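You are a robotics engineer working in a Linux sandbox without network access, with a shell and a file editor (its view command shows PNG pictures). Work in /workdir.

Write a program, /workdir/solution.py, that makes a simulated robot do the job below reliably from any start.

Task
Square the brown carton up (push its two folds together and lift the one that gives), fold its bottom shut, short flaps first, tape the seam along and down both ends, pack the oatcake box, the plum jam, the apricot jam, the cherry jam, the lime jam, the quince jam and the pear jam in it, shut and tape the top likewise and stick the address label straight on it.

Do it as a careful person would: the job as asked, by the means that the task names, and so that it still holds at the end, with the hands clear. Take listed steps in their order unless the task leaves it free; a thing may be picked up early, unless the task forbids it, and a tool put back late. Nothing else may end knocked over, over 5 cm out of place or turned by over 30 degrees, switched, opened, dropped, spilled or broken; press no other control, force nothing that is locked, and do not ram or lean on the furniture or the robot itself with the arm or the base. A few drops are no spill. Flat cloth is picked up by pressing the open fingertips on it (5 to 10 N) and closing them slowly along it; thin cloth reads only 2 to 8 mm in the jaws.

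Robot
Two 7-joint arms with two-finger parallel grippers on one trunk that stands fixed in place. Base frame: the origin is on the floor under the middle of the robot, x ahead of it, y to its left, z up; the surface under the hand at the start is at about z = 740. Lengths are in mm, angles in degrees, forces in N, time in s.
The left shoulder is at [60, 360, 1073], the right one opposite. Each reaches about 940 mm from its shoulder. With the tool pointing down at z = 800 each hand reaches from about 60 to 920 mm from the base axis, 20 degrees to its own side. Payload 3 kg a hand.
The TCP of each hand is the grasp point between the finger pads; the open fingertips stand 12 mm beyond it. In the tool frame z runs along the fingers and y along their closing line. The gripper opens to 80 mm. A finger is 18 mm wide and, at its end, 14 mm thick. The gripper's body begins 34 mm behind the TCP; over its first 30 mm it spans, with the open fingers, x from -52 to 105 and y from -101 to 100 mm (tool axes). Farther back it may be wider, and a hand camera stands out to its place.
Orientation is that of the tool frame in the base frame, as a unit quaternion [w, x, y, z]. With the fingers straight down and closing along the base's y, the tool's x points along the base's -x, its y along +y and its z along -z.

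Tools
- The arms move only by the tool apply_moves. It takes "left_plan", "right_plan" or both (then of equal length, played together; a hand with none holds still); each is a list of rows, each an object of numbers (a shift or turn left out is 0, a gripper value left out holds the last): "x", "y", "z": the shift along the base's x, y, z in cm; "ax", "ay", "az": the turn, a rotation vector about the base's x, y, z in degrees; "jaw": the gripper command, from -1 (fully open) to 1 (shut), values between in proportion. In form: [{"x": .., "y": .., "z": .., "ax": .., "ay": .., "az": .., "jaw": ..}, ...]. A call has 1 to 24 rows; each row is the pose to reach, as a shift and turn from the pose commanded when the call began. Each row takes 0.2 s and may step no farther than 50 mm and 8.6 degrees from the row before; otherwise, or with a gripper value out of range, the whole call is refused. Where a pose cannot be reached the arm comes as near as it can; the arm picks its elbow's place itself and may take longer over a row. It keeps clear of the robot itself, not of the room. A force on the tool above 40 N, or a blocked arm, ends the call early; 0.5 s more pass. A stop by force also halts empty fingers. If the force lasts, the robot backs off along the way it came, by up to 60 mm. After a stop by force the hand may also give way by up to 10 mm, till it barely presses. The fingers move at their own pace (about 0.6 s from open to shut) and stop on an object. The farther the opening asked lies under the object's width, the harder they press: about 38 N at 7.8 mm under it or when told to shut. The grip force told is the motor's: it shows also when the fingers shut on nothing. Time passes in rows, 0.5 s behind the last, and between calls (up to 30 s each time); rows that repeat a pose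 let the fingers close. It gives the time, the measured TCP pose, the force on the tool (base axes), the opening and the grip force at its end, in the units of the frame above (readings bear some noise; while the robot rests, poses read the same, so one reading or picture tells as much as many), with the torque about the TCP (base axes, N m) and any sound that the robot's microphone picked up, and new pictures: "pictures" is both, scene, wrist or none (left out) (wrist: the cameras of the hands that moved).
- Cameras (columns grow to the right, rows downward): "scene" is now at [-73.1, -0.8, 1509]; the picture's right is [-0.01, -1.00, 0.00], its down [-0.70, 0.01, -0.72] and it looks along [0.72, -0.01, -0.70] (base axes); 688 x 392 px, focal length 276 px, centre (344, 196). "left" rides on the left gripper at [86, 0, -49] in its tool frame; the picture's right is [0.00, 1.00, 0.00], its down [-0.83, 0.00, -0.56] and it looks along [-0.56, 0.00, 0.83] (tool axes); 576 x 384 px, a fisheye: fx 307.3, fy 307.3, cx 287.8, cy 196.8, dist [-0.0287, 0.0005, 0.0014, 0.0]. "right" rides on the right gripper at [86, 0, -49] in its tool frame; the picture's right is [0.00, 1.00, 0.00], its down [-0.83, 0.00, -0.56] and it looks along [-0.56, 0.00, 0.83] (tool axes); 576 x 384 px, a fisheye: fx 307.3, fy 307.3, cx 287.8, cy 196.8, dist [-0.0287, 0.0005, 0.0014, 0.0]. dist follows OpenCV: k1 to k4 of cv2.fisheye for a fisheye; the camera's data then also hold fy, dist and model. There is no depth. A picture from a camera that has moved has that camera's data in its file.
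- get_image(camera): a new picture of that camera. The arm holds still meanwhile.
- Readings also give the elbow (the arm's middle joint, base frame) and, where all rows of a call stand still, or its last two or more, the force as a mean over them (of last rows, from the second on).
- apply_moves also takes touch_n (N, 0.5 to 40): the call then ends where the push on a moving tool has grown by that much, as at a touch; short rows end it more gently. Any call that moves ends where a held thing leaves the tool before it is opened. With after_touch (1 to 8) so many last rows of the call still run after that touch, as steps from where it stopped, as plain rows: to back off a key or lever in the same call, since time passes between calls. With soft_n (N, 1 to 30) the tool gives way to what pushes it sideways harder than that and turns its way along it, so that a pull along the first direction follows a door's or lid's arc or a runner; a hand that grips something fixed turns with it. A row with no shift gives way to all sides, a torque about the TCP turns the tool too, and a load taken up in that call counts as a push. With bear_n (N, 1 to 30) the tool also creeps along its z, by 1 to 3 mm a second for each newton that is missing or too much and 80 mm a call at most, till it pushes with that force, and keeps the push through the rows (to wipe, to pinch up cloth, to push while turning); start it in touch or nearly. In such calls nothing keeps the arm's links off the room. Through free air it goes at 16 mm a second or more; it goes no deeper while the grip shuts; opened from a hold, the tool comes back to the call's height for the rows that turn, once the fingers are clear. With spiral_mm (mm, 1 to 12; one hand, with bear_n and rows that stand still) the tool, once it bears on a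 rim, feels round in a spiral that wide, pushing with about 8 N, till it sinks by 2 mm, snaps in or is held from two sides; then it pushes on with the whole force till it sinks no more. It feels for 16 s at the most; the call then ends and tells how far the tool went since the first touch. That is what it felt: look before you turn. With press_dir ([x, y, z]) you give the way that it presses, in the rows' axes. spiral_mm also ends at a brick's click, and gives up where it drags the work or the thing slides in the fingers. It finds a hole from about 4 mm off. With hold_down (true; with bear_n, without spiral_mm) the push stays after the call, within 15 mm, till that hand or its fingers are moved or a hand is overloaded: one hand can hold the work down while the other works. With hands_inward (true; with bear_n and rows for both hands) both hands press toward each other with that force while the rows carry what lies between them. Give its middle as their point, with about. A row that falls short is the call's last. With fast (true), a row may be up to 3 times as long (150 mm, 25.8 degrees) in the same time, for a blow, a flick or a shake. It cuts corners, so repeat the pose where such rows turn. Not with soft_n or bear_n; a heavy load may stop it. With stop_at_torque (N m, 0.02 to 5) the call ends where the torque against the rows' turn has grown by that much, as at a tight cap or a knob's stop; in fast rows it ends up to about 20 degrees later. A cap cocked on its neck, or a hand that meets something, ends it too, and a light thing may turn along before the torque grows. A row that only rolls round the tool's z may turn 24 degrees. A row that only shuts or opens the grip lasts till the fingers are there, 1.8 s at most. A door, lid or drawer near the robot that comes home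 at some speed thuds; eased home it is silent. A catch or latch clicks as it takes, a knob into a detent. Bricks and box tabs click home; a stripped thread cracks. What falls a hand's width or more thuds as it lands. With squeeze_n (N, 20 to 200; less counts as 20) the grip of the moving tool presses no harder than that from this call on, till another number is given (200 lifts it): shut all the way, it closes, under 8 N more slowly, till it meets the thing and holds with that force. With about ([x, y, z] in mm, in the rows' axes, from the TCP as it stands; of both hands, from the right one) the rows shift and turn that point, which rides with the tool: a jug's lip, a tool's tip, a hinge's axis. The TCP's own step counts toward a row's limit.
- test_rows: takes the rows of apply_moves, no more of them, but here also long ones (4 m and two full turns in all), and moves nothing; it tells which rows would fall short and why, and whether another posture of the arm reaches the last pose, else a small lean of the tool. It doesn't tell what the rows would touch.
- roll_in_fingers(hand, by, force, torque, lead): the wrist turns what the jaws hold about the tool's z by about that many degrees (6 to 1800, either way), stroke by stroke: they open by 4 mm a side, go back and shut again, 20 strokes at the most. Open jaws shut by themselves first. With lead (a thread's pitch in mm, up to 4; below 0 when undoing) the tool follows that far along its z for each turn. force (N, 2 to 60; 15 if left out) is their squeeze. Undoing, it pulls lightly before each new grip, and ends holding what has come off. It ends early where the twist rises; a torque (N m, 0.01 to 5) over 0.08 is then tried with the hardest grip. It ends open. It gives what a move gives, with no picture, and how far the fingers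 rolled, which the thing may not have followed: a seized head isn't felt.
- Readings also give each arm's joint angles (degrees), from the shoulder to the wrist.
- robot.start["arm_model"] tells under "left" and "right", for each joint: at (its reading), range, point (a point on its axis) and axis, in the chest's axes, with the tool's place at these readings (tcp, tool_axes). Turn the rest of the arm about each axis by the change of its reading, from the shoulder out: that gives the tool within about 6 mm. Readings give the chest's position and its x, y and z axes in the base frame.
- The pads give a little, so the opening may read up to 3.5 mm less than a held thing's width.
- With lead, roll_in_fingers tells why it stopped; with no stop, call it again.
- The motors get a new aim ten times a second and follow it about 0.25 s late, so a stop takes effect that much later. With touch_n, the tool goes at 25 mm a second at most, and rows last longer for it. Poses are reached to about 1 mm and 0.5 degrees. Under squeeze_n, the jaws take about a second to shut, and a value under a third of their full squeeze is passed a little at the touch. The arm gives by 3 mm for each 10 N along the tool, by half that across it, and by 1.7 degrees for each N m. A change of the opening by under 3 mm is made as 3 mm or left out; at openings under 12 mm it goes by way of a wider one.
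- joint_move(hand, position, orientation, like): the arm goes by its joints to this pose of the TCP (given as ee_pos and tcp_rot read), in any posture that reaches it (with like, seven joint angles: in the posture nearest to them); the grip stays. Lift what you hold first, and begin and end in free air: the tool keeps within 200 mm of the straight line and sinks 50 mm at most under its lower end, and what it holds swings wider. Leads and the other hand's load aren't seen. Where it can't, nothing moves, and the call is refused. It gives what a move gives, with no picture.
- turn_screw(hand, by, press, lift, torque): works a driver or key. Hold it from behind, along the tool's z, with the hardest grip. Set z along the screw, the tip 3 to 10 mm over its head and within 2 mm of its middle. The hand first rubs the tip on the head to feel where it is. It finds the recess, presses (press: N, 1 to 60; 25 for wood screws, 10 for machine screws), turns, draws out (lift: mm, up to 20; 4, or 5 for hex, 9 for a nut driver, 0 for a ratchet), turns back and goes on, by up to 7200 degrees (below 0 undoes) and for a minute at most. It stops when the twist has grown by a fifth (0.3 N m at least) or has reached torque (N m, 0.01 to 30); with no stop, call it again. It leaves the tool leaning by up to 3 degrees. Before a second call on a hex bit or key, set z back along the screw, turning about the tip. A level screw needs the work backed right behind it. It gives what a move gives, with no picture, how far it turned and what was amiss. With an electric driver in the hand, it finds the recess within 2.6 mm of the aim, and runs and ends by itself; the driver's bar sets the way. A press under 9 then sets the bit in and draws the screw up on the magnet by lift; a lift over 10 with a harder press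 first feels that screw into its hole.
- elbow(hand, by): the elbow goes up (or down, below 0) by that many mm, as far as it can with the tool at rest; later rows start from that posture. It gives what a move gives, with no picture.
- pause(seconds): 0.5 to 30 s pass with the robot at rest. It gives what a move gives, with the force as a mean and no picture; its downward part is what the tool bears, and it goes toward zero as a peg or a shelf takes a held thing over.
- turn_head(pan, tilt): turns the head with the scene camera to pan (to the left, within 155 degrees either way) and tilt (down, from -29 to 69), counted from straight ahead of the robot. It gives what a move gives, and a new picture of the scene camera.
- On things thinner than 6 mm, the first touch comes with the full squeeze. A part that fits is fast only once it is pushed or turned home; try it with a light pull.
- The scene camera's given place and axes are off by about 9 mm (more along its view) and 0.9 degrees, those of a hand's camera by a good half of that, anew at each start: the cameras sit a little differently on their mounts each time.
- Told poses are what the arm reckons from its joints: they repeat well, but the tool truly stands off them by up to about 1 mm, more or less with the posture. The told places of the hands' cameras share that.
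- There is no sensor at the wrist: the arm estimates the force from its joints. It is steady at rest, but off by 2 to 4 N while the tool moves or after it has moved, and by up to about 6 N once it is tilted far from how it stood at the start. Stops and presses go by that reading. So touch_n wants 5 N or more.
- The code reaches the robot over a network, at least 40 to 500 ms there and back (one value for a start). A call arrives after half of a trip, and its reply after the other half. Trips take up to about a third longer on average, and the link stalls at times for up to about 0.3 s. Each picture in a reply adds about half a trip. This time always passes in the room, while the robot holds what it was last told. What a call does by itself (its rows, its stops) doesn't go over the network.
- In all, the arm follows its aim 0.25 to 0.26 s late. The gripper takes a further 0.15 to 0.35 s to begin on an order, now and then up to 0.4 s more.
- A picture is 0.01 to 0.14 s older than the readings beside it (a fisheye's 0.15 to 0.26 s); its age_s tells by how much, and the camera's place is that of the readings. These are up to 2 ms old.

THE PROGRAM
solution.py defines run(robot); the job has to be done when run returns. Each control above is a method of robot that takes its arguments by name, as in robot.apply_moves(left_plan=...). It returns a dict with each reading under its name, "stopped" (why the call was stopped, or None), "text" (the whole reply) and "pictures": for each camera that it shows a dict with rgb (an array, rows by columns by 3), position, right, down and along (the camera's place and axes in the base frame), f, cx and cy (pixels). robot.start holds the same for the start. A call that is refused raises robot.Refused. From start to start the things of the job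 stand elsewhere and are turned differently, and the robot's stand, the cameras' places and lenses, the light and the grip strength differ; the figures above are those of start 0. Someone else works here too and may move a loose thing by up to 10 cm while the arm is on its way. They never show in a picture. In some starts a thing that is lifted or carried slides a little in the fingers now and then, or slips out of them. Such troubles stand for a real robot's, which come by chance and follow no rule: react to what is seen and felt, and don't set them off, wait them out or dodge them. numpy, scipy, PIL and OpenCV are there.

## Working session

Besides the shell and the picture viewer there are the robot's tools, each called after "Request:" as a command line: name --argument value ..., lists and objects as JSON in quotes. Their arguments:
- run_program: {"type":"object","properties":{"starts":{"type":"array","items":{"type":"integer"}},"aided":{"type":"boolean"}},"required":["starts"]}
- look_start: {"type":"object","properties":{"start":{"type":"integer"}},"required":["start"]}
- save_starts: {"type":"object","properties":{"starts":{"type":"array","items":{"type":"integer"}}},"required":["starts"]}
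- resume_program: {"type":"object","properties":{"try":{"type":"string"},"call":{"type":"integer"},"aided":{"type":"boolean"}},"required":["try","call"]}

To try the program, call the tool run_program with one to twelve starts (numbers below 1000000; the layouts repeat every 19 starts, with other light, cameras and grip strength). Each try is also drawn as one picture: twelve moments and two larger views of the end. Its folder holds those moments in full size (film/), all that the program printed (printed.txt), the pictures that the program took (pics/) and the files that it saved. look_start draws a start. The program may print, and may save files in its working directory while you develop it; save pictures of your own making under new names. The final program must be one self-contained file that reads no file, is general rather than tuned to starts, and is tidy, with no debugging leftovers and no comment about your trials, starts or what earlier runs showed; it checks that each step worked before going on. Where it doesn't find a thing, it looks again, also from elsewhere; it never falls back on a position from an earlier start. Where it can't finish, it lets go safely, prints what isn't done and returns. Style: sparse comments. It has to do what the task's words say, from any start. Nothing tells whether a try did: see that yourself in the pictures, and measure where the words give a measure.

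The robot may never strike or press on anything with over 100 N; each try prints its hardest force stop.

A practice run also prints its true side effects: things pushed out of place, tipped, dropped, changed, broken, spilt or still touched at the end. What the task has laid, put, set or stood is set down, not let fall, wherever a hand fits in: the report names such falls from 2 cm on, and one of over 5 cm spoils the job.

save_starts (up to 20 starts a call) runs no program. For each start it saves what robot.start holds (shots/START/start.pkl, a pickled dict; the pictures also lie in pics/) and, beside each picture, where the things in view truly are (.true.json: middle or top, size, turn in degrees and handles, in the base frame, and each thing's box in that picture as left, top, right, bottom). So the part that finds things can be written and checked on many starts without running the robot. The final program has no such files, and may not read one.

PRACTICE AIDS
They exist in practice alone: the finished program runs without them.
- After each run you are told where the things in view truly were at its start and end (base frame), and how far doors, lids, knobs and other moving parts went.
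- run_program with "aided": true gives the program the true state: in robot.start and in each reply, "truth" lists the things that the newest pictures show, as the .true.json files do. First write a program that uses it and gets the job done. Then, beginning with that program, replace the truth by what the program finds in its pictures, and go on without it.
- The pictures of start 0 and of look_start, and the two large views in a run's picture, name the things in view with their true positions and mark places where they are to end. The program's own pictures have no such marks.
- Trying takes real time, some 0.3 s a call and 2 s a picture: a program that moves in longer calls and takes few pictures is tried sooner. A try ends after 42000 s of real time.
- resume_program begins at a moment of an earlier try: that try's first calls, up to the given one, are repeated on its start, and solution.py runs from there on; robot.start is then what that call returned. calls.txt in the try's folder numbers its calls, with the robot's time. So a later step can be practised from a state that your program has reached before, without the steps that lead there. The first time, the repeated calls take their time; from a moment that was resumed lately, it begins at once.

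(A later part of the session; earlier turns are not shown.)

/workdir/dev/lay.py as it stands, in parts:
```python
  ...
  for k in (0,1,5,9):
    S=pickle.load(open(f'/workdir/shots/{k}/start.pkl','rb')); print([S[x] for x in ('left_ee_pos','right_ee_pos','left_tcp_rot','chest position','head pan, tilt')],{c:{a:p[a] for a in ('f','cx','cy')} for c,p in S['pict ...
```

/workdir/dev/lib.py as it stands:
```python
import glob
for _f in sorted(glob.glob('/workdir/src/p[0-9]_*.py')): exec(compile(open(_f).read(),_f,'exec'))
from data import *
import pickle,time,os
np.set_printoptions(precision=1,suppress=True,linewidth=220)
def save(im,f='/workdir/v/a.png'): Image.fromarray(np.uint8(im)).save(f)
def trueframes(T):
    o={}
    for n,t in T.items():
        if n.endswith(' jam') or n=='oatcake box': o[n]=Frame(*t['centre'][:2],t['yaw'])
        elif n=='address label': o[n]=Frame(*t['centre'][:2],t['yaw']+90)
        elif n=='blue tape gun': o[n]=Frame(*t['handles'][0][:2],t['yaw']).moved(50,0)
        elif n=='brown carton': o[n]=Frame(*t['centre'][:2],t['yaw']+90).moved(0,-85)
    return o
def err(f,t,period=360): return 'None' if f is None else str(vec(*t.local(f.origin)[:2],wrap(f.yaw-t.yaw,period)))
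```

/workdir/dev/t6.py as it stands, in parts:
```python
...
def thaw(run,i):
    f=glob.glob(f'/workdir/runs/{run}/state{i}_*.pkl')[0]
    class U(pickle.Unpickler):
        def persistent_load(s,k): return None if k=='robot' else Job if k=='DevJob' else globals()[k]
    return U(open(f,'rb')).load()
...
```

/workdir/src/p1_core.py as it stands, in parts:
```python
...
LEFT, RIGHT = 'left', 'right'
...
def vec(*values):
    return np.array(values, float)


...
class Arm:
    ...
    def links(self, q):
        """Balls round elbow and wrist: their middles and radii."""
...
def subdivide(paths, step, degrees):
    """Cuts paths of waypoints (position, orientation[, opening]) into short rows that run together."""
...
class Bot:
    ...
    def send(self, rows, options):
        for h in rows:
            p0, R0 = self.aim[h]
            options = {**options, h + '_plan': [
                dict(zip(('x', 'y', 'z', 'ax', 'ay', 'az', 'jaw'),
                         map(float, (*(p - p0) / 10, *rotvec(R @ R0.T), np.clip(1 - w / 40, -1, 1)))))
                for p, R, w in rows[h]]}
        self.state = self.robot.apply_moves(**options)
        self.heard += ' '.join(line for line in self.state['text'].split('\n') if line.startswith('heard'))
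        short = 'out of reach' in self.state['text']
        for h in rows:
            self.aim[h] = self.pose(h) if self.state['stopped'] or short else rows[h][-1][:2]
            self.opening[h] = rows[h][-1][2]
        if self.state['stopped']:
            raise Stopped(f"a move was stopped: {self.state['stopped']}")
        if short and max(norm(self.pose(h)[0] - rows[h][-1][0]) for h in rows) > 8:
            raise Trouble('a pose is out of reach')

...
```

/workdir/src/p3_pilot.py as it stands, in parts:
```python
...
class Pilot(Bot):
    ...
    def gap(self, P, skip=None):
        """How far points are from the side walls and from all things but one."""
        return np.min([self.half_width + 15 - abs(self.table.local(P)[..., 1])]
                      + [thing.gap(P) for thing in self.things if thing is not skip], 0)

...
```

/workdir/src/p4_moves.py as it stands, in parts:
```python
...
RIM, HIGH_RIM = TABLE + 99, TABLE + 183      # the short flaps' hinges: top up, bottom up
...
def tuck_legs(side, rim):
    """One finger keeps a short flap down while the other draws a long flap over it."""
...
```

```bash
cd /workdir/src; cat dbg.py; cat ../dev/lg.py; cat ../dev/ed.py; cat ../dev/t6.py; cat ../dev/data.py; ls ../dev ../runs | tr '\n' ' '
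```

```text
# ---- development only
import json, sys, time, pickle, traceback, os, copy
np.set_printoptions(precision=1,suppress=True,linewidth=220)
class Spy:
    def __init__(s,r,n=0): s.r=r; s.start=r.start; s.Refused=r.Refused; s.n=n; s.tag=''; s.truth={}; s.T={}; s.log=open('log.jsonl','w')
    def say(s,*a):
        s.log.write(json.dumps(dict(call='say',n=s.n,tag=s.tag,text=' '.join(map(str,a))))+'\n'); s.log.flush()
    def __getattr__(s,name):
        f=getattr(s.r,name)
        def call(**k):
            try: out=f(**k)
            except s.Refused as e: s.say('REFUSED',name,e); raise
            s.n+=1
            rec={a:v for a,v in out.items() if a not in('pictures','text')}; rec.update(n=s.n,call=name,tag=s.tag)
            fr=[x for x in traceback.extract_stack()[:-1] if x.filename.endswith('solution.py')]
            rec['where']='>'.join(f'{x.name}:{x.lineno}' for x in fr if x.name not in('run','<lambda>','send','<module>','<listcomp>','drive'))
            note=' / '.join(l for l in out['text'].split('\n') if l.strip() and not l.startswith(('time_s','left_','right_','chest','head','truth','stops so far','picture')) and 'joints allow' not in l)
            rec['note']=note
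            if name=='get_image':
                s.truth[k['camera']]={t['name']:t for t in out.get('truth') or []}; s.T.update(s.truth[k['camera']]); p=out['pictures'][k['camera']]
                rec['camera']=k['camera']; rec['pic']={a:v for a,v in p.items() if a!='rgb'}
                rec['file']=f"p{s.n:03d}_{k['camera']}.png"; cv2.imwrite(rec['file'],np.asarray(p['rgb'])[...,::-1]); rec['note']=''
            else: rec.pop('truth',None)
            s.log.write(json.dumps(rec,default=lambda a:np.asarray(a).tolist())+'\n'); s.log.flush()
            return out
        return call
def oracle(T,shape,angles,old):
    C={k[13:]:v for k,v in T.items() if k.startswith('brown carton')}
    ang=[C[k]['now'] if 'back' not in k else 180-C[k]['now'] for k in ('left wall','right wall','back wall') if k in C]
    W={k:vec(*C[k]['centre']) for k in ('left wall','right wall') if k in C}
    if len(W)==2: c=(W['left wall']+W['right wall'])/2; f=Frame(*c[:2],bearing(W['left wall']-W['right wall'])-90)
    else:
        k=next(iter(W)); ax=[C[n]['axis'] for n in C if n.endswith('flap') and n.startswith(('left','right'))]
        yaw=wrap(bearing(ax[0]),180) if ax else old.yaw
        f=Frame(*W[k][:2],yaw).moved(0,-122 if k[0]=='l' else 122)
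    if shape is lying: return f,ang[:1],ang[:1]
    part=' bottom flap' if shape is BOTTOM_UP else ' top flap'
    names=('left','right')+(('back','front') if shape is BOTTOM_UP else ('front','back'))
    return f,[C[n+part]['now'] if n+part in C else a for n,a in zip(names,angles)],ang[:1]
ORACLE=False
def trueframe(T,thing):
    n={'label':'address label','tape gun':'blue tape gun','flat carton':'brown carton'}.get(thing.name,thing.name)
    if n not in T: return None
    t=T[n]
    if thing.kind is LABEL: return Frame(*t['centre'][:2],t['yaw']+90)
    if thing.kind is GUN: return Frame(*t['handles'][0][:2],t['yaw']).moved(50,0)
    if thing.kind is FLAT: return Frame(*t['centre'][:2],t['yaw']+90).moved(0,-85)
    return Frame(*t['centre'][:2],t['yaw'])
class DevJob(Job):
    def refind(s,thing,views,*a):
        old=thing.frame; ok=Job.refind(s,thing,views,*a); t=trueframe(s.robot.T,thing); f=thing.frame
        e=None if t is None else vec(*t.local(f.origin)[:2],0 if thing.kind is JAR else wrap(f.yaw-t.yaw,180))
        s.robot.say('REFIND' if not ok or f.distance(old)>5 or e is not None and abs(e).max()>2.5 else 'refind',thing.name,ok,'moved',round(f.distance(old),1),'err',e); return ok
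    def fit_carton(s,views,shape,angles):
        r=s.robot; T={}
        for h in (list(SIDES) if len(views)==2 else [RIGHT]): T.update(r.truth.get(h,{}))
        tr=oracle(T,shape,angles,s.carton.frame) if T else None
        got=tr[:2] if ORACLE else Job.fit_carton(s,views,shape,angles)
        d=lambda f:(round(f.x,1),round(f.y,1),round(f.yaw,1))
        r.say('CARTON',{lying:'lying',TOP_UP:'top',BOTTOM_UP:'bottom'}[shape],len(views),'guess',d(s.carton.frame),[round(a) for a in angles],'got',d(got[0]),[round(a) for a in got[1]],*(('true',d(tr[0]),[round(a) for a in tr[1]],tr[2]) if tr else ()))
        return got
def freeze(job):
    K={JAR:'JAR',BOX:'BOX',LABEL:'LABEL',GUN:'GUN',FLAT:'FLAT'}
    class P(pickle.Pickler):
        def persistent_id(s,o):
            if isinstance(o,Kind): return K[o]
            if o is job.robot: return 'robot'
            if isinstance(o,type) and o.__name__ in globals() and globals()[o.__name__] is o and o.__module__!='numpy' and not o.__module__.startswith('scipy'): return o.__name__
    import io; f=io.BytesIO(); st=job.bot.state; job.bot.state=None; P(f).dump(job); job.bot.state=st; return f.getvalue()
def thaw(data,robot):
    class U(pickle.Unpickler):
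        def persistent_load(s,k): return robot if k=='robot' else globals()[k]
    import io; job=U(io.BytesIO(data)).load(); job.bot.state=robot.start; return job
def drive(robot,first=0,last=99,state=None,n=0):
    r=Spy(robot,n); job=DevJob(r) if state is None else thaw(state,r); t0=time.time()
    for i,(name,step) in enumerate(job.steps()):
        if not first<=i<=last: continue
        r.tag=name; r.say('STEP',i,name,'wall',round(time.time()-t0))
        if i: open(f'state{i}_{r.n}.pkl','wb').write(freeze(job))
        try: step()
        except Exception as e:
            w='>'.join(f'{x.name}:{x.lineno}' for x in traceback.extract_tb(e.__traceback__)[1:])
            print('FAIL',i,name,r.n,w,repr(e)[:300]); r.say('FAIL',w,repr(e)); 
            for h in SIDES: r.get_image(camera=h)
            return job
        if i==0: r.say('THINGS',[(t.name[:5],round(t.frame.x),round(t.frame.y),round(t.frame.yaw)) for t in job.bot.things],'table',round(job.bot.table.x),round(job.bot.table.y),round(job.bot.table.yaw,1),job.bot.half_width)
    open(f'state{i+1 if last==99 else last+1}_{r.n}.pkl','wb').write(freeze(job))
    print('done',r.n,round(time.time()-t0)); return job
import sys,json,glob,numpy as np
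np.set_printoptions(precision=0,suppress=True,linewidth=220)
# lg.py run [from to]  : says and notes; with a range all calls
runs=sorted(glob.glob('/workdir/runs/'+sys.argv[1]+'*')); rng=list(map(int,sys.argv[2:4])) if len(sys.argv)>3 else None
pat=sys.argv[2] if len(sys.argv)==3 else None
import re
I=lambda v:'['+' '.join('%d'%round(x) for x in v)+']'
for run in runs:
  if len(runs)>1: print('==',run.split('/')[-1])
  for l in open(run+'/log.jsonl'):
    r=json.loads(l); o=None
    if rng and not rng[0]<=r['n']<=rng[1]: continue
    note=re.sub(r'\(the readings.*?\)|; the commanded pose.*?(/|$)|stopped in ','',r.get('note','')).replace('the force on the tool ','')
    w='>'.join(r.get('where','').split('>')[-3:])
    if r['call']=='say': o=f"{r['n']} {r['text']}"
    elif rng:
        o=f"{r['n']} {r['call'][:5]} {w} "+('' if r['call']=='get_image' else ' '.join(f"{h[0]}{I(r[h+'_ee_pos'])}F{I(r[h+'_contact_force'])}w{r[h+'_gripper_width']:.0f}" for h in ('left','right')))+' '+note[:200]
    elif note and not re.fullmatch(r'(heard: (rip|snap|, )+|row \d+ \(\w+ hand\): changed by as much as was asked| / )+',note): o=f"{r['n']} {w} {note[:220]}"
    if o and (not pat or re.search(pat,o)): print(o)
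def sub(f,*pairs):
    p='/workdir/src/'+f; s=open(p).read()
    for a,b in zip(pairs[::2],pairs[1::2]):
        assert s.count(a)==1,(f,s.count(a),a[:80]); s=s.replace(a,b)
    open(p,'w').write(s)
def between(f,a,b,new):
    p='/workdir/src/'+f; s=open(p).read(); assert s.count(a)==1,(f,s.count(a),a); i=s.index(a); j=s.index(b,i+1) if b else len(s)
    open(p,'w').write(s[:i]+new+s[j:])
from lib import *
import io
def thaw(run,i):
    f=glob.glob(f'/workdir/runs/{run}/state{i}_*.pkl')[0]
    class U(pickle.Unpickler):
        def persistent_load(s,k): return None if k=='robot' else Job if k=='DevJob' else globals()[k]
    return U(open(f,'rb')).load()
def view_of(job,p): return View(p,job.green[p['hand']],job.mounts[p['hand']])
def draw(v,P,col=(255,0,0),im=None):
    im=v.rgb.copy()*1.6 if im is None else im
    for u in v.project(P): cv2.circle(im,tuple(np.int32(u*16)),12,col,-1,shift=4)
    return np.clip(im,0,255)
if __name__=='__main__':
  ims=[]
  for run,ns in (('068_start0',(129,)),('068_start3',(140,147))):
    job=thaw(run,1)
    TT={}
    for p in pics(run):
        TT.update(p['truth'])
        if p['rec']['n'] in ns:
            v=view_of(job,p); T=trueframes(TT); g=T['blue tape gun']; ims.append(draw(v,g.points(GUN.P)))
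  save(np.hstack(ims))
import json,sys,glob,numpy as np,cv2
from PIL import Image
def log(run): return [json.loads(l) for l in open(f'/workdir/runs/{run}/log.jsonl')]
def pics(run,tag=None):
    out=[]
    for r in log(run):
        if r['call']=='get_image' and (tag is None or r['tag'].startswith(tag)):
            p=dict(r['pic']); p['rgb']=np.array(Image.open(f"/workdir/runs/{run}/{r['file']}").convert('RGB')); p['rec']=r; p['hand']=r['camera']
            p['truth']={t['name']:t for t in r.get('truth') or []}
            for k in ('position','right','down','along'): p[k]=np.array(p[k],float)
            out.append(p)
    return out
../dev: cam.py data.py e1.py ed.py fake.py fakejob.py flap.py flap2.py flap3.py flip.py kin.py last.sh lay.py lg.py lib.py lib0.py mk.sh pack.py sheet.py swivel.py t1.py t2.py t3.py t4.py t5.py t6.py t7.py t8.py t9.py tape.py top.py turn.py  ../runs: 002_start0 003_start0 004_start0 005_start0 006_start0 007_start0 008_start0 009_start0 010_start0 011_start0 012_start0 013_start0 014_start0 015_start0 016_start0 017_start0 018_start0 019_start0 020_start0 021_start0 022_start0 023_start0 024_start0 025_start0 026_start0 027_start0 028_start0 029_start0 030_start0 031_start0 032_start0 033_start0 034_start0 035_start0 036_start0 037_start0 038_start0 039_start0 040_start0 041_start0 042_start0 043_start0 044_start0 045_start0 046_start0 047_start0 048_start0 049_start0 050_start0 051_start0 052_start0 053_start0 054_start0 055_start0 056_start0 057_start0 058_start0 059_start0 060_start0 061_start0 062_start0 063_start0 065_start0 065_start11 065_start13 066_start0 067_start0 067_start13 067_start3 067_start7 068_start0 068_start3 069_start0 070_start0 070_start11 070_start13 070_start3 
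```

```bash
cd /workdir; python3 dev/lg.py 070_start0 | tail -42; python3 dev/lg.py 070_start0 232 261 | cut -c1-200
```

```text
15 STEP 1 making room wall 22
17 refind oatcake box True moved 0.6 err [ 0.7  1.1 -0.5]
30 refind apricot jam True moved 0.2 err [-0.1  1.6  0. ]
41 refind lime jam True moved 0.8 err [0.2 1.8 0. ]
54 refind pear jam True moved 0.6 err [-0.2 -1.9  0. ]
67 REFIND oatcake box True moved 7.6 err [ 7.6 -1.3 -0.3]
67 STEP 2 squaring the carton wall 120
71 REFIND flat carton False moved 0.0 err [ 0.3 -1.   0.6]
79 REFIND flat carton False moved 0.0 err [ 0.3 -1.   0.6]
87 REFIND flat carton False moved 0.0 err [ 0.3 -1.   0.6]
91 REFIND oatcake box False moved 0.0 err [ 7.6 -1.3 -0.3]
105 CARTON lying 2 guess (721.3, -102.9, 0.6) [85] got (724.0, -107.5, 0.5) [81] true (724.0, -107.5, 0.5) [81] [80.6]
105 STEP 3 standing it bottom up wall 202
114 STEP 4 shutting the bottom wall 231
123 CARTON bottom 2 guess (617.0, -1.2, -4.0) [0, 0, 0, 0] got (616.5, -1.0, -4.0) [0, 0, 0, 0] true (616.5, -1.0, -4.0) [0, 0, 0, 0] [89.9]
130 CARTON bottom 2 guess (616.5, -1.0, -4.0) [50, 50, 0, 0] got (617.0, -0.5, -3.8) [50, 50, 0, 0] true (617.0, -0.5, -3.8) [50, 50, 0, 0] [89.5]
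142 CARTON bottom 2 guess (617.0, -0.5, -3.8) [85, 85, 28, 28] got (617.0, -0.5, -4.7) [84, 84, 24, 24] true (617.0, -0.5, -4.7) [84, 84, 24, 24] [89.9]
150 CARTON bottom 2 guess (617.0, -0.5, -4.7) [87, 87, 45, 45] got (617.5, -1.0, -5.4) [87, 87, 43, 43] true (617.5, -1.0, -5.4) [87, 87, 43, 43] [89.9]
150 STEP 5 taping the bottom wall 317
155 CARTON bottom 1 guess (617.5, -1.0, -5.4) [90, 90, 90, 90] got (618.1, -1.5, -5.1) [90, 90, 90, 90] true (618.1, -1.5, -5.1) [90, 90, 90, 90] [89.9]
157 refind tape gun True moved 0.5 err [0.1 0.  0.1]
191 CARTON bottom 2 guess (618.1, -1.5, -5.1) [90, 90, 90, 90] got (617.0, -2.0, -5.2) [90, 90, 90, 90] true (617.0, -2.0, -5.2) [90, 90, 90, 90] [89.9]
191 STEP 6 turning it over wall 479
202 STEP 7 spreading the flaps wall 517
206 CARTON top 2 guess (617.0, -1.2, -4.0) [0, 0, 0, 0] got (617.0, -0.5, -4.2) [0, 0, 0, 1] true (617.0, -0.5, -4.2) [0, 0, 0, 1] [89.9]
213 CARTON top 2 guess (617.0, -0.5, -4.2) [-58, -58, 0, 0] got (617.0, -0.5, -4.2) [-58, -58, 0, 1] true (617.0, -0.5, -4.2) [-58, -58, 0, 1] [89.9]
220 CARTON top 2 guess (617.0, -0.5, -4.2) [-58, -58, -18, -18] got (616.0, 0.5, -8.5) [-57, -57, -18, -17] true (616.0, 0.5, -8.5) [-57, -57, -18, -17] [89.9]
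220 STEP 8 packing wall 546
224 REFIND oatcake box True moved 8.0 err [-0.2  0.3 -0. ]
239 REFIND plum jam False moved 0.0 err [0.1 0.3 0. ]
241 refind plum jam True moved 0.6 err [-0.5  0.2  0. ]
243 REFIND plum jam False moved 0.0 err [-0.5  0.2  0. ]
245 refind plum jam True moved 0.5 err [-0.1 -0.2  0. ]
247 REFIND plum jam False moved 0.0 err [-0.1 -0.2  0. ]
249 refind plum jam True moved 0.3 err [0.  0.2 0. ]
251 REFIND plum jam False moved 0.0 err [0.  0.2 0. ]
253 refind plum jam True moved 0.5 err [-0.4  0.1  0. ]
255 REFIND plum jam False moved 0.0 err [-0.4  0.1  0. ]
257 refind plum jam True moved 0.4 err [-0.   0.2  0. ]
259 REFIND plum jam False moved 0.0 err [-0.   0.2  0. ]
261 refind plum jam True moved 0.5 err [-0.  -0.3  0. ]
261 FAIL pack:1373>fetch:1197>pick:1090 Trouble('the plum jam cannot be picked up')
232 apply pack:1379>put:1097>play:231 l[643 -4 871]F[1 1 -1]w39 r[598 -249 1035]F[-1 -1 -1]w80 
233 apply put:1098>feel:263>play:231 l[643 -4 801]F[1 1 0]w39 r[598 -249 1035]F[-1 -1 -1]w80 row 15 (left hand): changed by as much as was asked
234 apply put:1102>grip:257>play:231 l[643 -4 801]F[1 1 0]w46 r[598 -249 1035]F[-1 -1 -1]w80 
235 apply put:1105>shift:253>play:231 l[643 -3 830]F[2 1 0]w46 r[599 -249 1035]F[-1 -1 -1]w80 
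236 apply put:1106>shift:253>play:231 l[643 -4 996]F[1 0 -2]w46 r[599 -249 1035]F[0 -1 -1]w80 
237 apply pack:1380>shift:253>play:231 l[673 194 1016]F[0 1 1]w46 r[598 -250 1035]F[0 0 -1]w80 
238 apply pick:1070>travel:707>play:231 l[764 368 845]F[2 2 0]w80 r[599 -249 1034]F[0 0 -1]w80 
239 get_i fetch:1197>pick:1071>view:977  
239 REFIND plum jam False moved 0.0 err [0.1 0.3 0. ]
240 apply look_for:1028>travel:707>play:231 l[715 368 961]F[0 3 1]w80 r[598 -249 1035]F[0 0 -2]w80 
241 get_i pick:1072>look_for:1029>view:977  
241 refind plum jam True moved 0.6 err [-0.5  0.2  0. ]
242 apply pick:1070>travel:707>play:231 l[765 368 845]F[1 1 0]w80 r[599 -249 1035]F[0 1 -1]w80 
243 get_i fetch:1197>pick:1071>view:977  
243 REFIND plum jam False moved 0.0 err [-0.5  0.2  0. ]
244 apply look_for:1028>travel:707>play:231 l[714 368 960]F[1 2 0]w80 r[598 -250 1035]F[-1 0 0]w80 
245 get_i pick:1072>look_for:1029>view:977  
245 refind plum jam True moved 0.5 err [-0.1 -0.2  0. ]
246 apply pick:1070>travel:707>play:231 l[765 368 845]F[2 1 -1]w80 r[599 -249 1035]F[0 0 -1]w80 
247 get_i fetch:1197>pick:1071>view:977  
247 REFIND plum jam False moved 0.0 err [-0.1 -0.2  0. ]
248 apply look_for:1028>travel:707>play:231 l[715 368 960]F[0 4 0]w80 r[598 -249 1035]F[-1 -1 -1]w80 
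249 get_i pick:1072>look_for:1029>view:977  
249 refind plum jam True moved 0.3 err [0.  0.2 0. ]
250 apply pick:1070>travel:707>play:231 l[765 369 844]F[2 2 0]w80 r[599 -249 1035]F[-1 0 0]w80 
251 get_i fetch:1197>pick:1071>view:977  
251 REFIND plum jam False moved 0.0 err [0.  0.2 0. ]
252 apply look_for:1028>travel:707>play:231 l[715 368 961]F[0 0 0]w80 r[599 -249 1035]F[-1 0 0]w80 
253 get_i pick:1072>look_for:1029>view:977  
253 refind plum jam True moved 0.5 err [-0.4  0.1  0. ]
254 apply pick:1070>travel:707>play:231 l[765 368 845]F[1 2 0]w80 r[599 -249 1035]F[-1 -1 0]w80 
255 get_i fetch:1197>pick:1071>view:977  
255 REFIND plum jam False moved 0.0 err [-0.4  0.1  0. ]
256 apply look_for:1028>travel:707>play:231 l[714 368 960]F[0 1 1]w80 r[598 -249 1035]F[0 0 0]w80 
257 get_i pick:1072>look_for:1029>view:977  
257 refind plum jam True moved 0.4 err [-0.   0.2  0. ]
258 apply pick:1070>travel:707>play:231 l[765 368 845]F[2 2 -1]w80 r[599 -249 1035]F[-1 0 0]w80 
259 get_i fetch:1197>pick:1071>view:977  
259 REFIND plum jam False moved 0.0 err [-0.   0.2  0. ]
260 apply look_for:1028>travel:707>play:231 l[714 369 960]F[2 2 1]w80 r[598 -249 1035]F[-1 -1 -1]w80 
261 get_i pick:1072>look_for:1029>view:977  
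261 refind plum jam True moved 0.5 err [-0.  -0.3  0. ]
261 FAIL pack:1373>fetch:1197>pick:1090 Trouble('the plum jam cannot be picked up')
```

```bash
cd /workdir; python3 dev/lg.py 070_start3 122 136 | cut -c1-330; echo; python3 dev/lg.py 070_start11 118 130 | cut -c1-330; echo;  python3 dev/lg.py 070_start13 | cut -c1-330
```

```text
122 apply begin:1249>travel:707>play:231 l[645 207 1111]F[0 0 1]w80 r[616 -219 1111]F[-2 0 0]w80 
123 apply shut:1309>play:231 l[644 192 981]F[0 0 2]w80 r[617 -204 981]F[0 0 2]w80 
124 apply shut:1310>play:231 l[640 123 922]F[0 -2 7]w80 r[622 -135 922]F[0 2 8]w80 
125 apply shut:1311>play:231 l[643 173 1062]F[1 1 1]w80 r[619 -185 1061]F[1 0 0]w80 
126 apply inspect:1037>travel:707>play:231 l[638 245 1122]F[-1 1 1]w80 r[604 -256 1121]F[0 1 0]w80 
127 get_i shut:1313>inspect:1038>view:977  
128 get_i shut:1313>inspect:1038>view:977  
128 CARTON bottom 2 guess (621.5, -4.5, -4.0) [50, 50, 0, 0] got (622.0, -4.5, -3.8) [52, 52, 0, 0] true (622.0, -4.5, -3.8) [52, 52, 0, 0] [89.2]
129 apply begin:1249>travel:707>play:231 l[597 226 1121]F[-1 0 1]w80 r[651 -234 1120]F[-2 0 1]w80 
130 apply begin:1249>travel:707>play:231 l[557 208 1119]F[0 0 1]w80 r[686 -219 1118]F[-2 -2 2]w80 
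131 apply shut:1316>play:231 l[554 168 980]F[-1 -2 1]w80 r[688 -178 980]F[-1 -1 3]w80 
132 apply shut:1316>play:231 l[550 102 942]F[-3 -2 15]w79 r[693 -112 944]F[1 0 16]w79 
133 apply shut:1316>play:231 l[580 101 958]F[-8 0 26]w44 r[664 -111 958]F[3 -2 26]w44 
134 apply shut:1316>play:231 l[585 101 958]F[-2 2 9]w45 r[662 -111 959]F[0 -3 8]w46 row 17 (left hand): passed its limit at 53 N 
134 FAIL <lambda>:1407>shut:1316>play:231>send:247 Stopped('a move was stopped: stopped in row 17 (left hand): the force on the tool passed its limit at 53 N (the readings are from after the stop); the commanded pose is now the measured one')
135 get_i   
136 get_i   

118 apply begin:1249>travel:702>play:231 l[706 111 981]F[-1 2 1]w80 r[692 -312 1028]F[0 0 0]w80 
119 joint travel:704>take_posture:716>reposture:281 l[706 110 981]F[0 1 0]w80 r[692 -311 1028]F[-1 0 2]w80 
120 apply begin:1249>travel:707>play:231 l[706 111 981]F[0 1 2]w71 r[691 -278 1002]F[0 1 0]w71 
121 apply begin:1249>travel:707>play:231 l[706 111 981]F[-1 2 1]w71 r[690 -248 979]F[0 -1 -1]w71 
122 apply stand:1300>tumble:1290>play:231 l[705 86 830]F[1 2 2]w71 r[692 -223 829]F[1 2 0]w71 
123 apply stand:1300>tumble:1291>play:231 l[705 70 831]F[-2 12 3]w71 r[694 -205 830]F[1 -7 2]w71 
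124 apply stand:1300>tumble:1292>play:231 l[705 69 831]F[-2 17 5]w71 r[694 -205 830]F[0 -12 2]w71 
125 apply stand:1300>tumble:1294>play:231 l[696 84 914]F[1 15 1]w71 r[681 -190 912]F[0 -11 -1]w71 
126 apply stand:1300>tumble:1294>play:231 l[685 102 884]F[1 14 1]w71 r[665 -172 882]F[0 -12 -1]w71 
127 apply stand:1300>tumble:1295>play:231 l[684 112 876]F[1 2 0]w71 r[663 -182 875]F[1 3 -1]w73 
128 apply stand:1300>tumble:1296>play:231 l[688 176 1016]F[1 3 0]w71 r[658 -245 1013]F[0 2 -2]w73 the right wrist leant on something, up to 42 N / row 5 (right hand): the arm was blocked
128 FAIL stand:1300>tumble:1296>play:231>send:247 Stopped('a move was stopped: stopped in row 5 (right hand): the arm was blocked; the commanded pose is now the measured one')
129 get_i   
130 get_i   

0 STEP 0 looking round wall 0
15 THINGS [('oatca', 620, 498, 0), ('label', 878, 376, -9), ('tape ', 798, -304, 13), ('flat ', 700, 95, 24), ('quinc', 585, -283, 0), ('cherr', 953, 233, 0), ('lime ', 593, -158, 0), ('apric', 745, 552, 0), ('plum ', 717, 401, 0), ('pear ', 756, -165, 0)] table 530 85 0.0 600.0
15 STEP 1 making room wall 22
17 refind lime jam True moved 1.3 err [1.2 1.5 0. ]
30 refind quince jam True moved 1.0 err [1.5 1.5 0. ]
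41 REFIND pear jam False moved 0.0 err [-14.8  52.    0. ]
44 REFIND pear jam True moved 52.8 err [-0.4  1.3  0. ]
46 refind pear jam True moved 0.8 err [-0.1  0.5  0. ]
55 FAIL make_room:1187>require:24 Trouble('the cherry jam is out of reach')
```

```bash
cd /workdir; cat dev/sheet.py; cat dev/lib.py | head -40; python3 dev/sheet.py 3 0.9 runs/070_start0/p239_left.png runs/070_start0/p070_left.png runs/070_start0/p071_right.png runs/070_start3/p135_left.png runs/070_start11/p130_right.png runs/070_start13/p041_right.png; ls runs/070_start11 runs/070_start11/film | tr '\n' ' '
```

```text
import sys
from PIL import Image,ImageDraw
# sheet.py cols scale files...
cols=int(sys.argv[1]); sc=float(sys.argv[2]); ims=[]
for f in sys.argv[3:]:
    f,*c=f.split('@'); f=sorted(__import__('glob').glob(f))[-1]; a=Image.open(f).convert('RGB')
    if c: a=a.crop(tuple(map(int,c[0].split(','))))
    a=a.resize((int(a.width*sc),int(a.height*sc)),Image.LANCZOS); ImageDraw.Draw(a).text((3,3),f.split('/')[-1],fill=(255,255,0)); ims.append(a)
w=max(a.width for a in ims);h=max(a.height for a in ims)
W=Image.new('RGB',(w*min(cols,len(ims)),h*((len(ims)+cols-1)//cols)))
for i,a in enumerate(ims): W.paste(a,((i%cols)*w,(i//cols)*h))
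W.save('/workdir/v/a.png')
import glob
for _f in sorted(glob.glob('/workdir/src/p[0-9]_*.py')): exec(compile(open(_f).read(),_f,'exec'))
from data import *
import pickle,time,os
np.set_printoptions(precision=1,suppress=True,linewidth=220)
def save(im,f='/workdir/v/a.png'): Image.fromarray(np.uint8(im)).save(f)
def trueframes(T):
    o={}
    for n,t in T.items():
        if n.endswith(' jam') or n=='oatcake box': o[n]=Frame(*t['centre'][:2],t['yaw'])
        elif n=='address label': o[n]=Frame(*t['centre'][:2],t['yaw']+90)
        elif n=='blue tape gun': o[n]=Frame(*t['handles'][0][:2],t['yaw']).moved(50,0)
        elif n=='brown carton': o[n]=Frame(*t['centre'][:2],t['yaw']+90).moved(0,-85)
    return o
def err(f,t,period=360): return 'None' if f is None else str(vec(*t.local(f.origin)[:2],wrap(f.yaw-t.yaw,period)))
runs/070_start11: calls.txt film film.png log.jsonl p002_left.png p003_right.png p005_left.png p006_right.png p008_left.png p009_right.png p011_left.png p012_right.png p014_left.png p015_right.png p017_left.png p028_left.png p039_right.png p052_right.png p065_right.png p077_left.png p078_right.png p081_left.png p082_right.png p085_left.png p086_right.png p089_left.png p090_right.png p093_left.png p094_right.png p097_left.png p098_right.png p101_left.png p102_right.png p115_left.png p116_right.png p129_left.png p130_right.png pics printed.txt solution.py state1_15.pkl state2_78.pkl state3_116.pkl  runs/070_start11/film: 00_0s.png 01_23s.png 02_42s.png 03_54s.png 04_73s.png 05_94s.png 06_116s.png 07_139s.png 08_166s.png 09_190s.png 10_225s.png 11_263s.png 
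```

View /workdir/v/a.png

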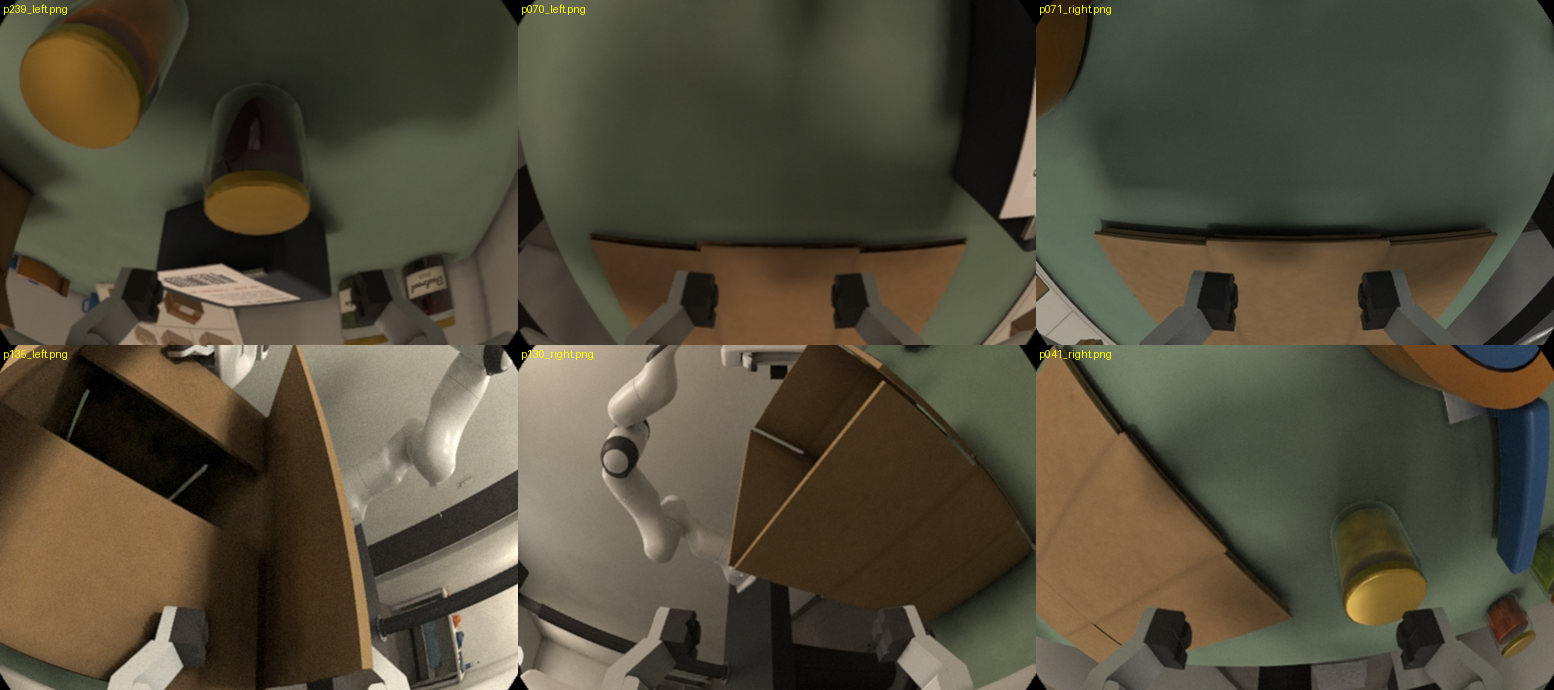

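```bash
cd /workdir; python3 dev/lg.py 070_start0 131 140 | cut -c1-200; python3 dev/lg.py 068_start3 | grep -n "STEP 4" ; python3 dev/lg.py 068_start3 CARTON | cut -c1-200;  python3 dev/sheet.py 2 1 runs/070_start3/film/11* runs/070_start11/film/11* runs/070_start3/p136_right.png runs/070_start11/p129_left.png; python3 - <<'P'
import json
for run,ns in (('070_start3',(131,132,133,134)),('070_start11',(122,126,127,128))):
  for l in open(f'/workdir/runs/{run}/log.jsonl'):
    r=json.loads(l)
    if r['call']!='say' and r['n'] in ns: print(r['n'],[round(x) for x in r['left_joint angles']],[round(x) for x in r['right_joint angles']],r['left_wrist_torque'],r['right_wrist_torque'],r['left_finger_force'],r['right_finger_force'])
P
python3 dev/lg.py 070_start11 'THINGS|REFIND|CARTON' | cut -c1-400
```

```text
131 apply begin:1249>travel:707>play:231 l[591 231 1120]F[3 2 -2]w80 r[647 -230 1119]F[0 0 -1]w80 
132 apply begin:1249>travel:707>play:231 l[552 214 1118]F[2 0 -3]w80 r[682 -214 1118]F[0 1 -1]w80 
133 apply shut:1316>play:231 l[549 173 981]F[3 2 -2]w80 r[684 -174 980]F[-1 0 -2]w80 
134 apply shut:1316>play:231 l[545 107 942]F[2 -2 12]w79 r[689 -108 944]F[2 1 13]w79 
135 apply shut:1316>play:231 l[576 106 957]F[-2 1 20]w44 r[660 -107 959]F[6 2 21]w45 
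136 apply shut:1316>play:231 l[575 106 959]F[8 -1 18]w50 r[660 -107 960]F[-5 1 21]w50 
137 apply shut:1316>play:231 l[576 151 982]F[2 0 -4]w51 r[657 -152 982]F[0 1 -2]w52 
138 apply shut:1316>play:231 l[579 206 1081]F[2 1 -3]w51 r[654 -207 1080]F[1 0 -4]w52 
139 apply inspect:1037>travel:707>play:231 l[608 230 1097]F[2 0 -1]w80 r[614 -239 1104]F[0 0 -1]w80 
140 apply inspect:1037>travel:707>play:231 l[632 250 1112]F[1 1 -1]w80 r[601 -251 1112]F[0 0 -2]w80 
13:100 STEP 4 shutting the bottom wall 296
91 CARTON lying 2 guess (690.8, -29.3, 0.9) [90] got (691.5, -56.0, 0.7) [84] true (691.5, -56.0, 0.7) [84] [84.0]
105 CARTON bottom 2 guess (622.0, -4.2, -4.0) [0, 0, 0, 0] got (622.5, -4.0, -4.0) [0, 0, 0, 0] true (622.5, -4.0, -4.0) [0, 0, 0, 0] [89.7]
112 CARTON bottom 2 guess (622.5, -4.0, -4.0) [50, 50, 0, 0] got (622.5, -3.5, -4.0) [51, 51, 0, 0] true (622.5, -3.5, -4.0) [51, 51, 0, 0] [89.4]
124 CARTON bottom 2 guess (622.5, -3.5, -4.0) [85, 85, 28, 28] got (624.5, -3.5, -5.4) [84, 84, 24, 23] true (624.5, -3.5, -5.4) [84, 84, 24, 23] [90.0]
132 CARTON bottom 2 guess (624.5, -3.5, -5.4) [87, 87, 45, 45] got (625.0, -3.5, -4.7) [87, 87, 44, 44] true (625.0, -3.5, -4.7) [87, 87, 44, 44] [89.9]
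137 CARTON bottom 1 guess (625.0, -3.5, -4.7) [90, 90, 90, 90] got (626.3, -3.6, -4.6) [90, 90, 90, 90] true (626.3, -3.6, -4.6) [90, 90, 90, 90] [89.9]
131 [-44, 21, 49, 127, 61, 68, 60] [-22, 28, 27, 111, 75, 60, 32] [0.47, -0.22, 0.03] [-0.35, -0.11, -0.27] 0.1 0.1
132 [-36, 28, 49, 126, 65, 58, 56] [-16, 35, 29, 107, 79, 53, 31] [0.35, -0.95, 0.02] [-0.29, 0.67, -0.24] 0.0 0.1
133 [-31, 36, 44, 114, 56, 69, 92] [-21, 29, 35, 118, 96, 49, -12] [0.65, -0.94, 0.14] [-0.39, 0.77, -0.37] 0.1 0.1
134 [-30, 36, 43, 113, 55, 69, 93] [-21, 28, 35, 118, 96, 50, -13] [0.36, -0.39, 0.09] [-0.34, 0.27, -0.21] 0.1 0.1
122 [16, 52, -9, 94, 100, 79, 6] [16, 51, -25, 101, 102, 93, 2] [0.02, 0.08, 0.01] [0.24, 0.24, -0.26] 0.1 0.1
126 [11, 53, -9, 86, 85, 96, 101] [16, 48, -21, 99, 92, 100, 95] [-0.32, 0.14, -0.15] [0.61, 0.32, -0.13] 0.1 0.6
127 [11, 53, -9, 85, 84, 97, 101] [16, 49, -22, 98, 92, 102, 95] [-0.34, -0.03, 0.05] [0.36, 0.25, 0.08] 0.0 0.1
128 [7, 39, -13, 90, 80, 104, 109] [14, 34, -28, 103, 86, 107, 103] [-0.09, 0.14, -0.05] [0.47, 0.34, -0.16] 0.1 0.1
15 THINGS [('oatca', 666, 418, -14), ('label', 931, 381, 6), ('tape ', 912, -325, 22), ('flat ', 707, 107, -2), ('plum ', 777, 540, 0), ('lime ', 650, -209, 0), ('quinc', 644, -320, 0), ('apric', 665, 531, 0), ('cherr', 788, 363, 0), ('pear ', 732, -203, 0)] table 580 85 -0.0 600.0
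82 REFIND flat carton False moved 0.0 err [2.9 0.2 0.9]
90 REFIND flat carton False moved 0.0 err [2.9 0.2 0.9]
98 REFIND flat carton False moved 0.0 err [2.9 0.2 0.9]
116 CARTON lying 2 guess (701.5, -59.8, -2.1) [85] got (700.0, -67.5, -2.4) [82] true (700.0, -67.5, -2.4) [82] [81.8]
```

View /workdir/v/a.png

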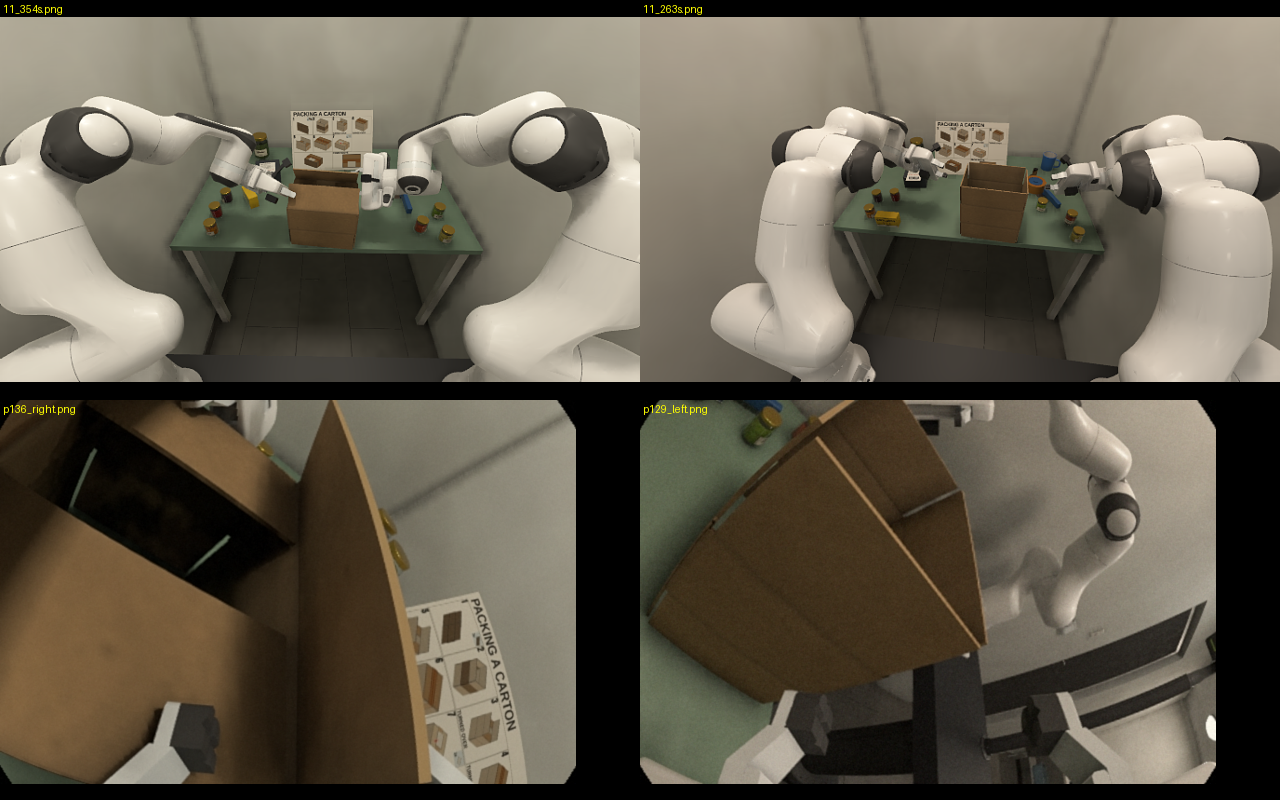

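```bash
cd /workdir/dev; cat > t10.py <<'P'
from t6 import *
legs=tuck_legs(1,HIGH_RIM)
rows=subdivide([[legs[1][-1]]+legs[2]],40,8)
for i,(r,) in enumerate(rows):
    p,R,w=r; lo=p+R@vec(-9,np.sign(R[0,1])*(w/2+14),12); lo2=p+R@vec(-9,-np.sign(R[0,1])*(w/2+14),12)
    print(i+1,p-(0,0,HIGH_RIM),round(w,1),lo-(0,0,HIGH_RIM),lo2-(0,0,HIGH_RIM))
job=thaw('070_start11',3); b=job.bot
q=np.array([[14,34,-28,103,86,107,103.]]); P,r=b.arms[RIGHT].links(q); print(P,b.gap(P)-r,b.table.y,b.half_width)
for run,ns in (('070_start3',range(131,135)),('070_start0',range(133,138)),('068_start3',range(113,122)),('068_start0',range(100,130))):
    for r in log(run):
        if r['call']=='apply_moves' and r['n'] in ns and abs(r['left_ee_pos'][2]-955)<15 and r['left_ee_pos'][1]<115: print(run,r['n'],r['time_s'],r['left_contact_force'],r['right_contact_force'],r['left_gripper_width'],r['right_gripper_width'])
P
python3 t10.py; cat ../runs/070_start3/printed.txt
```

```text
1 [-76.5 103.2  17.6] 80 [-29.  95. -11.] [-131.7   95.    22.4]
2 [-74.4 103.2  20.9] 80 [-29.  95. -11.] [-129.1   95.    29.5]
3 [-72.  103.2  24. ] 80 [-29.  95. -11.] [-126.1   95.    36.3]
4 [-69.5 103.2  26.9] 80 [-29.  95. -11.] [-122.5   95.    43. ]
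5 [-66.7 103.2  29.6] 80 [-29.  95. -11.] [-118.5   95.    49.4]
6 [-66.7 103.2  29.6] 79.3 [-29.3  95.  -10.8] [-118.3   95.    49.2]
7 [-63.9 103.2  31.7] 79.3 [-29.  95. -11.] [-114.1   95.    54.4]
8 [-63.9 103.2  31.7] 75.1 [-30.7  95.   -9.7] [-112.4   95.    53.1]
9 [-60.8 103.2  31.4] 75.1 [-29.  95. -11.] [-108.6   95.    54.4]
10 [-60.8 103.2  31.4] 70.6 [-30.7  95.   -9.6] [-106.9   95.    53. ]
11 [-57.9 103.2  30.9] 70.6 [-29.  95. -11.] [-103.2   95.    53.9]
12 [-57.9 103.2  30.9] 66.0 [-30.7  95.   -9.5] [-101.5   95.    52.4]
13 [-55.  103.2  30.1] 66.0 [-29.  95. -11.] [-98.   95.   52.8]
14 [-55.  103.2  30.1] 61.2 [-30.7  95.   -9.4] [-96.3  95.   51.2]
15 [-52.3 103.2  29.1] 61.2 [-29.  95. -11.] [-93.   95.   51.2]
16 [-52.3 103.2  29.1] 56.3 [-30.8  95.   -9.3] [-91.3  95.   49.5]
17 [-49.7 103.2  27.8] 56.3 [-29.  95. -11.] [-88.3  95.   49. ]
18 [-49.7 103.2  27.8] 51.3 [-30.8  95.   -9.2] [-86.5  95.   47.2]
19 [-47.3 103.2  26.3] 51.3 [-29.  95. -11.] [-83.8  95.   46.3]
20 [-47.3 103.2  26.3] 46.1 [-30.8  95.   -9.1] [-82.   95.   44.4]
21 [-45.2 103.2  24.6] 46.1 [-29.  95. -11.] [-79.7  95.   43. ]
22 [-45.2 103.2  24.6] 40.8 [-30.8  95.   -9.1] [-77.9  95.   41.1]
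23 [-43.3 103.2  22.7] 40.8 [-29.  95. -11.] [-75.9  95.   39.3]
24 [-43.3 103.2  22.7] 34.1 [-31.3  95.   -8.6] [-73.7  95.   36.8]
25 [-41.4 103.2  20.1] 34.1 [-29.  95. -11.] [-72.   95.   33.9]
26 [-41.4 103.2  20.1] 30.4 [-30.3  95.   -9.6] [-70.7  95.   32.5]
27 [-40.9 103.2  18.5] 30.4 [-29.  95. -11.] [-70.5  95.   30.1]
28 [-40.9 103.2  18.5] 27.0 [-30.2  95.   -9.8] [-69.3  95.   28.9]
29 [-40.7 103.2  16.9] 27.0 [-29.  95. -11.] [-69.4  95.   26.3]
30 [-40.7 103.2  16.9] 23.8 [-30.2  95.   -9.9] [-68.2  95.   25.2]
31 [-40.7 103.2  15.3] 23.8 [-29.  95. -11.] [-68.6  95.   22.5]
32 [-40.7 103.2  16.9] 23.8 [-30.2  95.   -9.9] [-68.2  95.   25.2]
33 [-40.9 103.2  18.5] 27.0 [-30.2  95.   -9.8] [-69.3  95.   28.9]
34 [-41.4 103.2  20.1] 30.4 [-30.3  95.   -9.6] [-70.7  95.   32.5]
35 [-43.3 103.2  22.7] 34.1 [-31.3  95.   -8.6] [-73.7  95.   36.8]
36 [-45.2 103.2  24.6] 40.8 [-30.8  95.   -9.1] [-77.9  95.   41.1]
37 [-47.3 103.2  26.3] 46.1 [-30.8  95.   -9.1] [-82.   95.   44.4]
38 [-49.7 103.2  27.8] 51.3 [-30.8  95.   -9.2] [-86.5  95.   47.2]
[[[ 231.5 -317.2 1334.7]
  [ 358.4 -334.5 1351.5]
  [ 309.4 -283.1 1278.3]
  [ 289.7 -397.2 1309.8]
  [ 666.8 -441.5 1139.2]
  [ 572.8 -459.1 1051.2]
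  [ 670.4 -345.5 1020.2]]] [[140.8 123.5 184.9  70.8  30.5  12.9 118.6]] 84.99999999999997 600.0
070_start3 132 337.9 [-3.4, -1.6, 14.8] [0.6, 0.3, 16.1] 79.4 79.4
070_start3 133 345.3 [-7.5, 0.4, 25.6] [3.3, -1.8, 26.5] 44.2 44.3
070_start3 134 351.6 [-2.4, 1.9, 9.1] [0.2, -2.7, 8.0] 45.2 46.1
070_start0 134 283.9 [1.8, -1.7, 11.9] [1.8, 1.4, 13.0] 79.4 79.4
070_start0 135 291.0 [-2.1, 0.8, 20.5] [5.5, 1.8, 20.7] 44.5 45.4
070_start0 136 297.3 [7.9, -1.3, 17.8] [-4.6, 0.6, 20.6] 49.9 50.2
068_start3 116 291.0 [-2.4, -0.9, 12.2] [0.6, 2.2, 13.9] 79.2 79.4
068_start3 117 298.2 [-6.9, 3.0, 21.0] [2.9, -2.0, 25.5] 44.8 45.1
068_start3 118 305.5 [3.2, -1.9, 18.7] [-5.6, -3.2, 23.4] 50.2 49.4
068_start0 105 219.8 [1.7, -0.7, 9.4] [0.6, 3.3, 10.5] 79.4 79.4
068_start0 106 226.3 [-2.4, 1.1, 19.5] [4.4, 1.3, 19.7] 44.2 44.2
068_start0 107 232.8 [6.2, -1.0, 18.6] [-3.1, -0.8, 20.1] 49.9 49.6
068_start0 116 256.6 [6.4, -0.3, 2.9] [-4.8, -0.4, 5.6] 55.4 55.4
068_start0 124 270.2 [3.8, 1.8, 8.8] [-0.6, -0.1, -0.3] 39.4 80.0
068_start0 125 271.3 [2.7, 2.0, 9.2] [-0.2, 0.8, 0.2] 39.7 80.0
068_start0 127 274.6 [3.5, 1.5, 8.7] [-0.5, -0.5, -0.2] 39.7 56.3
068_start0 128 275.7 [3.5, 1.9, 8.5] [0.0, -0.4, 0.2] 39.7 56.3
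FAIL 4 shutting the bottom 134 <lambda>:1407>shut:1316>play:231>send:247 Stopped('a move was stopped: stopped in row 17 (left hand): the force on the tool passed its limit at 53 N (the readings are from after the stop); the commanded pose is now the measured one')
```

```bash
cd /workdir; R=runs/070_start0; python3 dev/sheet.py 4 0.72 $R/p104_left.png $R/p105_right.png $R/p122_left.png $R/p129_left.png $R/p130_right.png $R/p141_left.png $R/p142_right.png $R/p149_left.png $R/p155_right.png $R/p190_left.png $R/p205_left.png $R/p212_left.png $R/p219_left.png $R/p220_right.png runs/070_start3/p127_left.png runs/070_start3/p128_right.png
```

```text
(no output)
```

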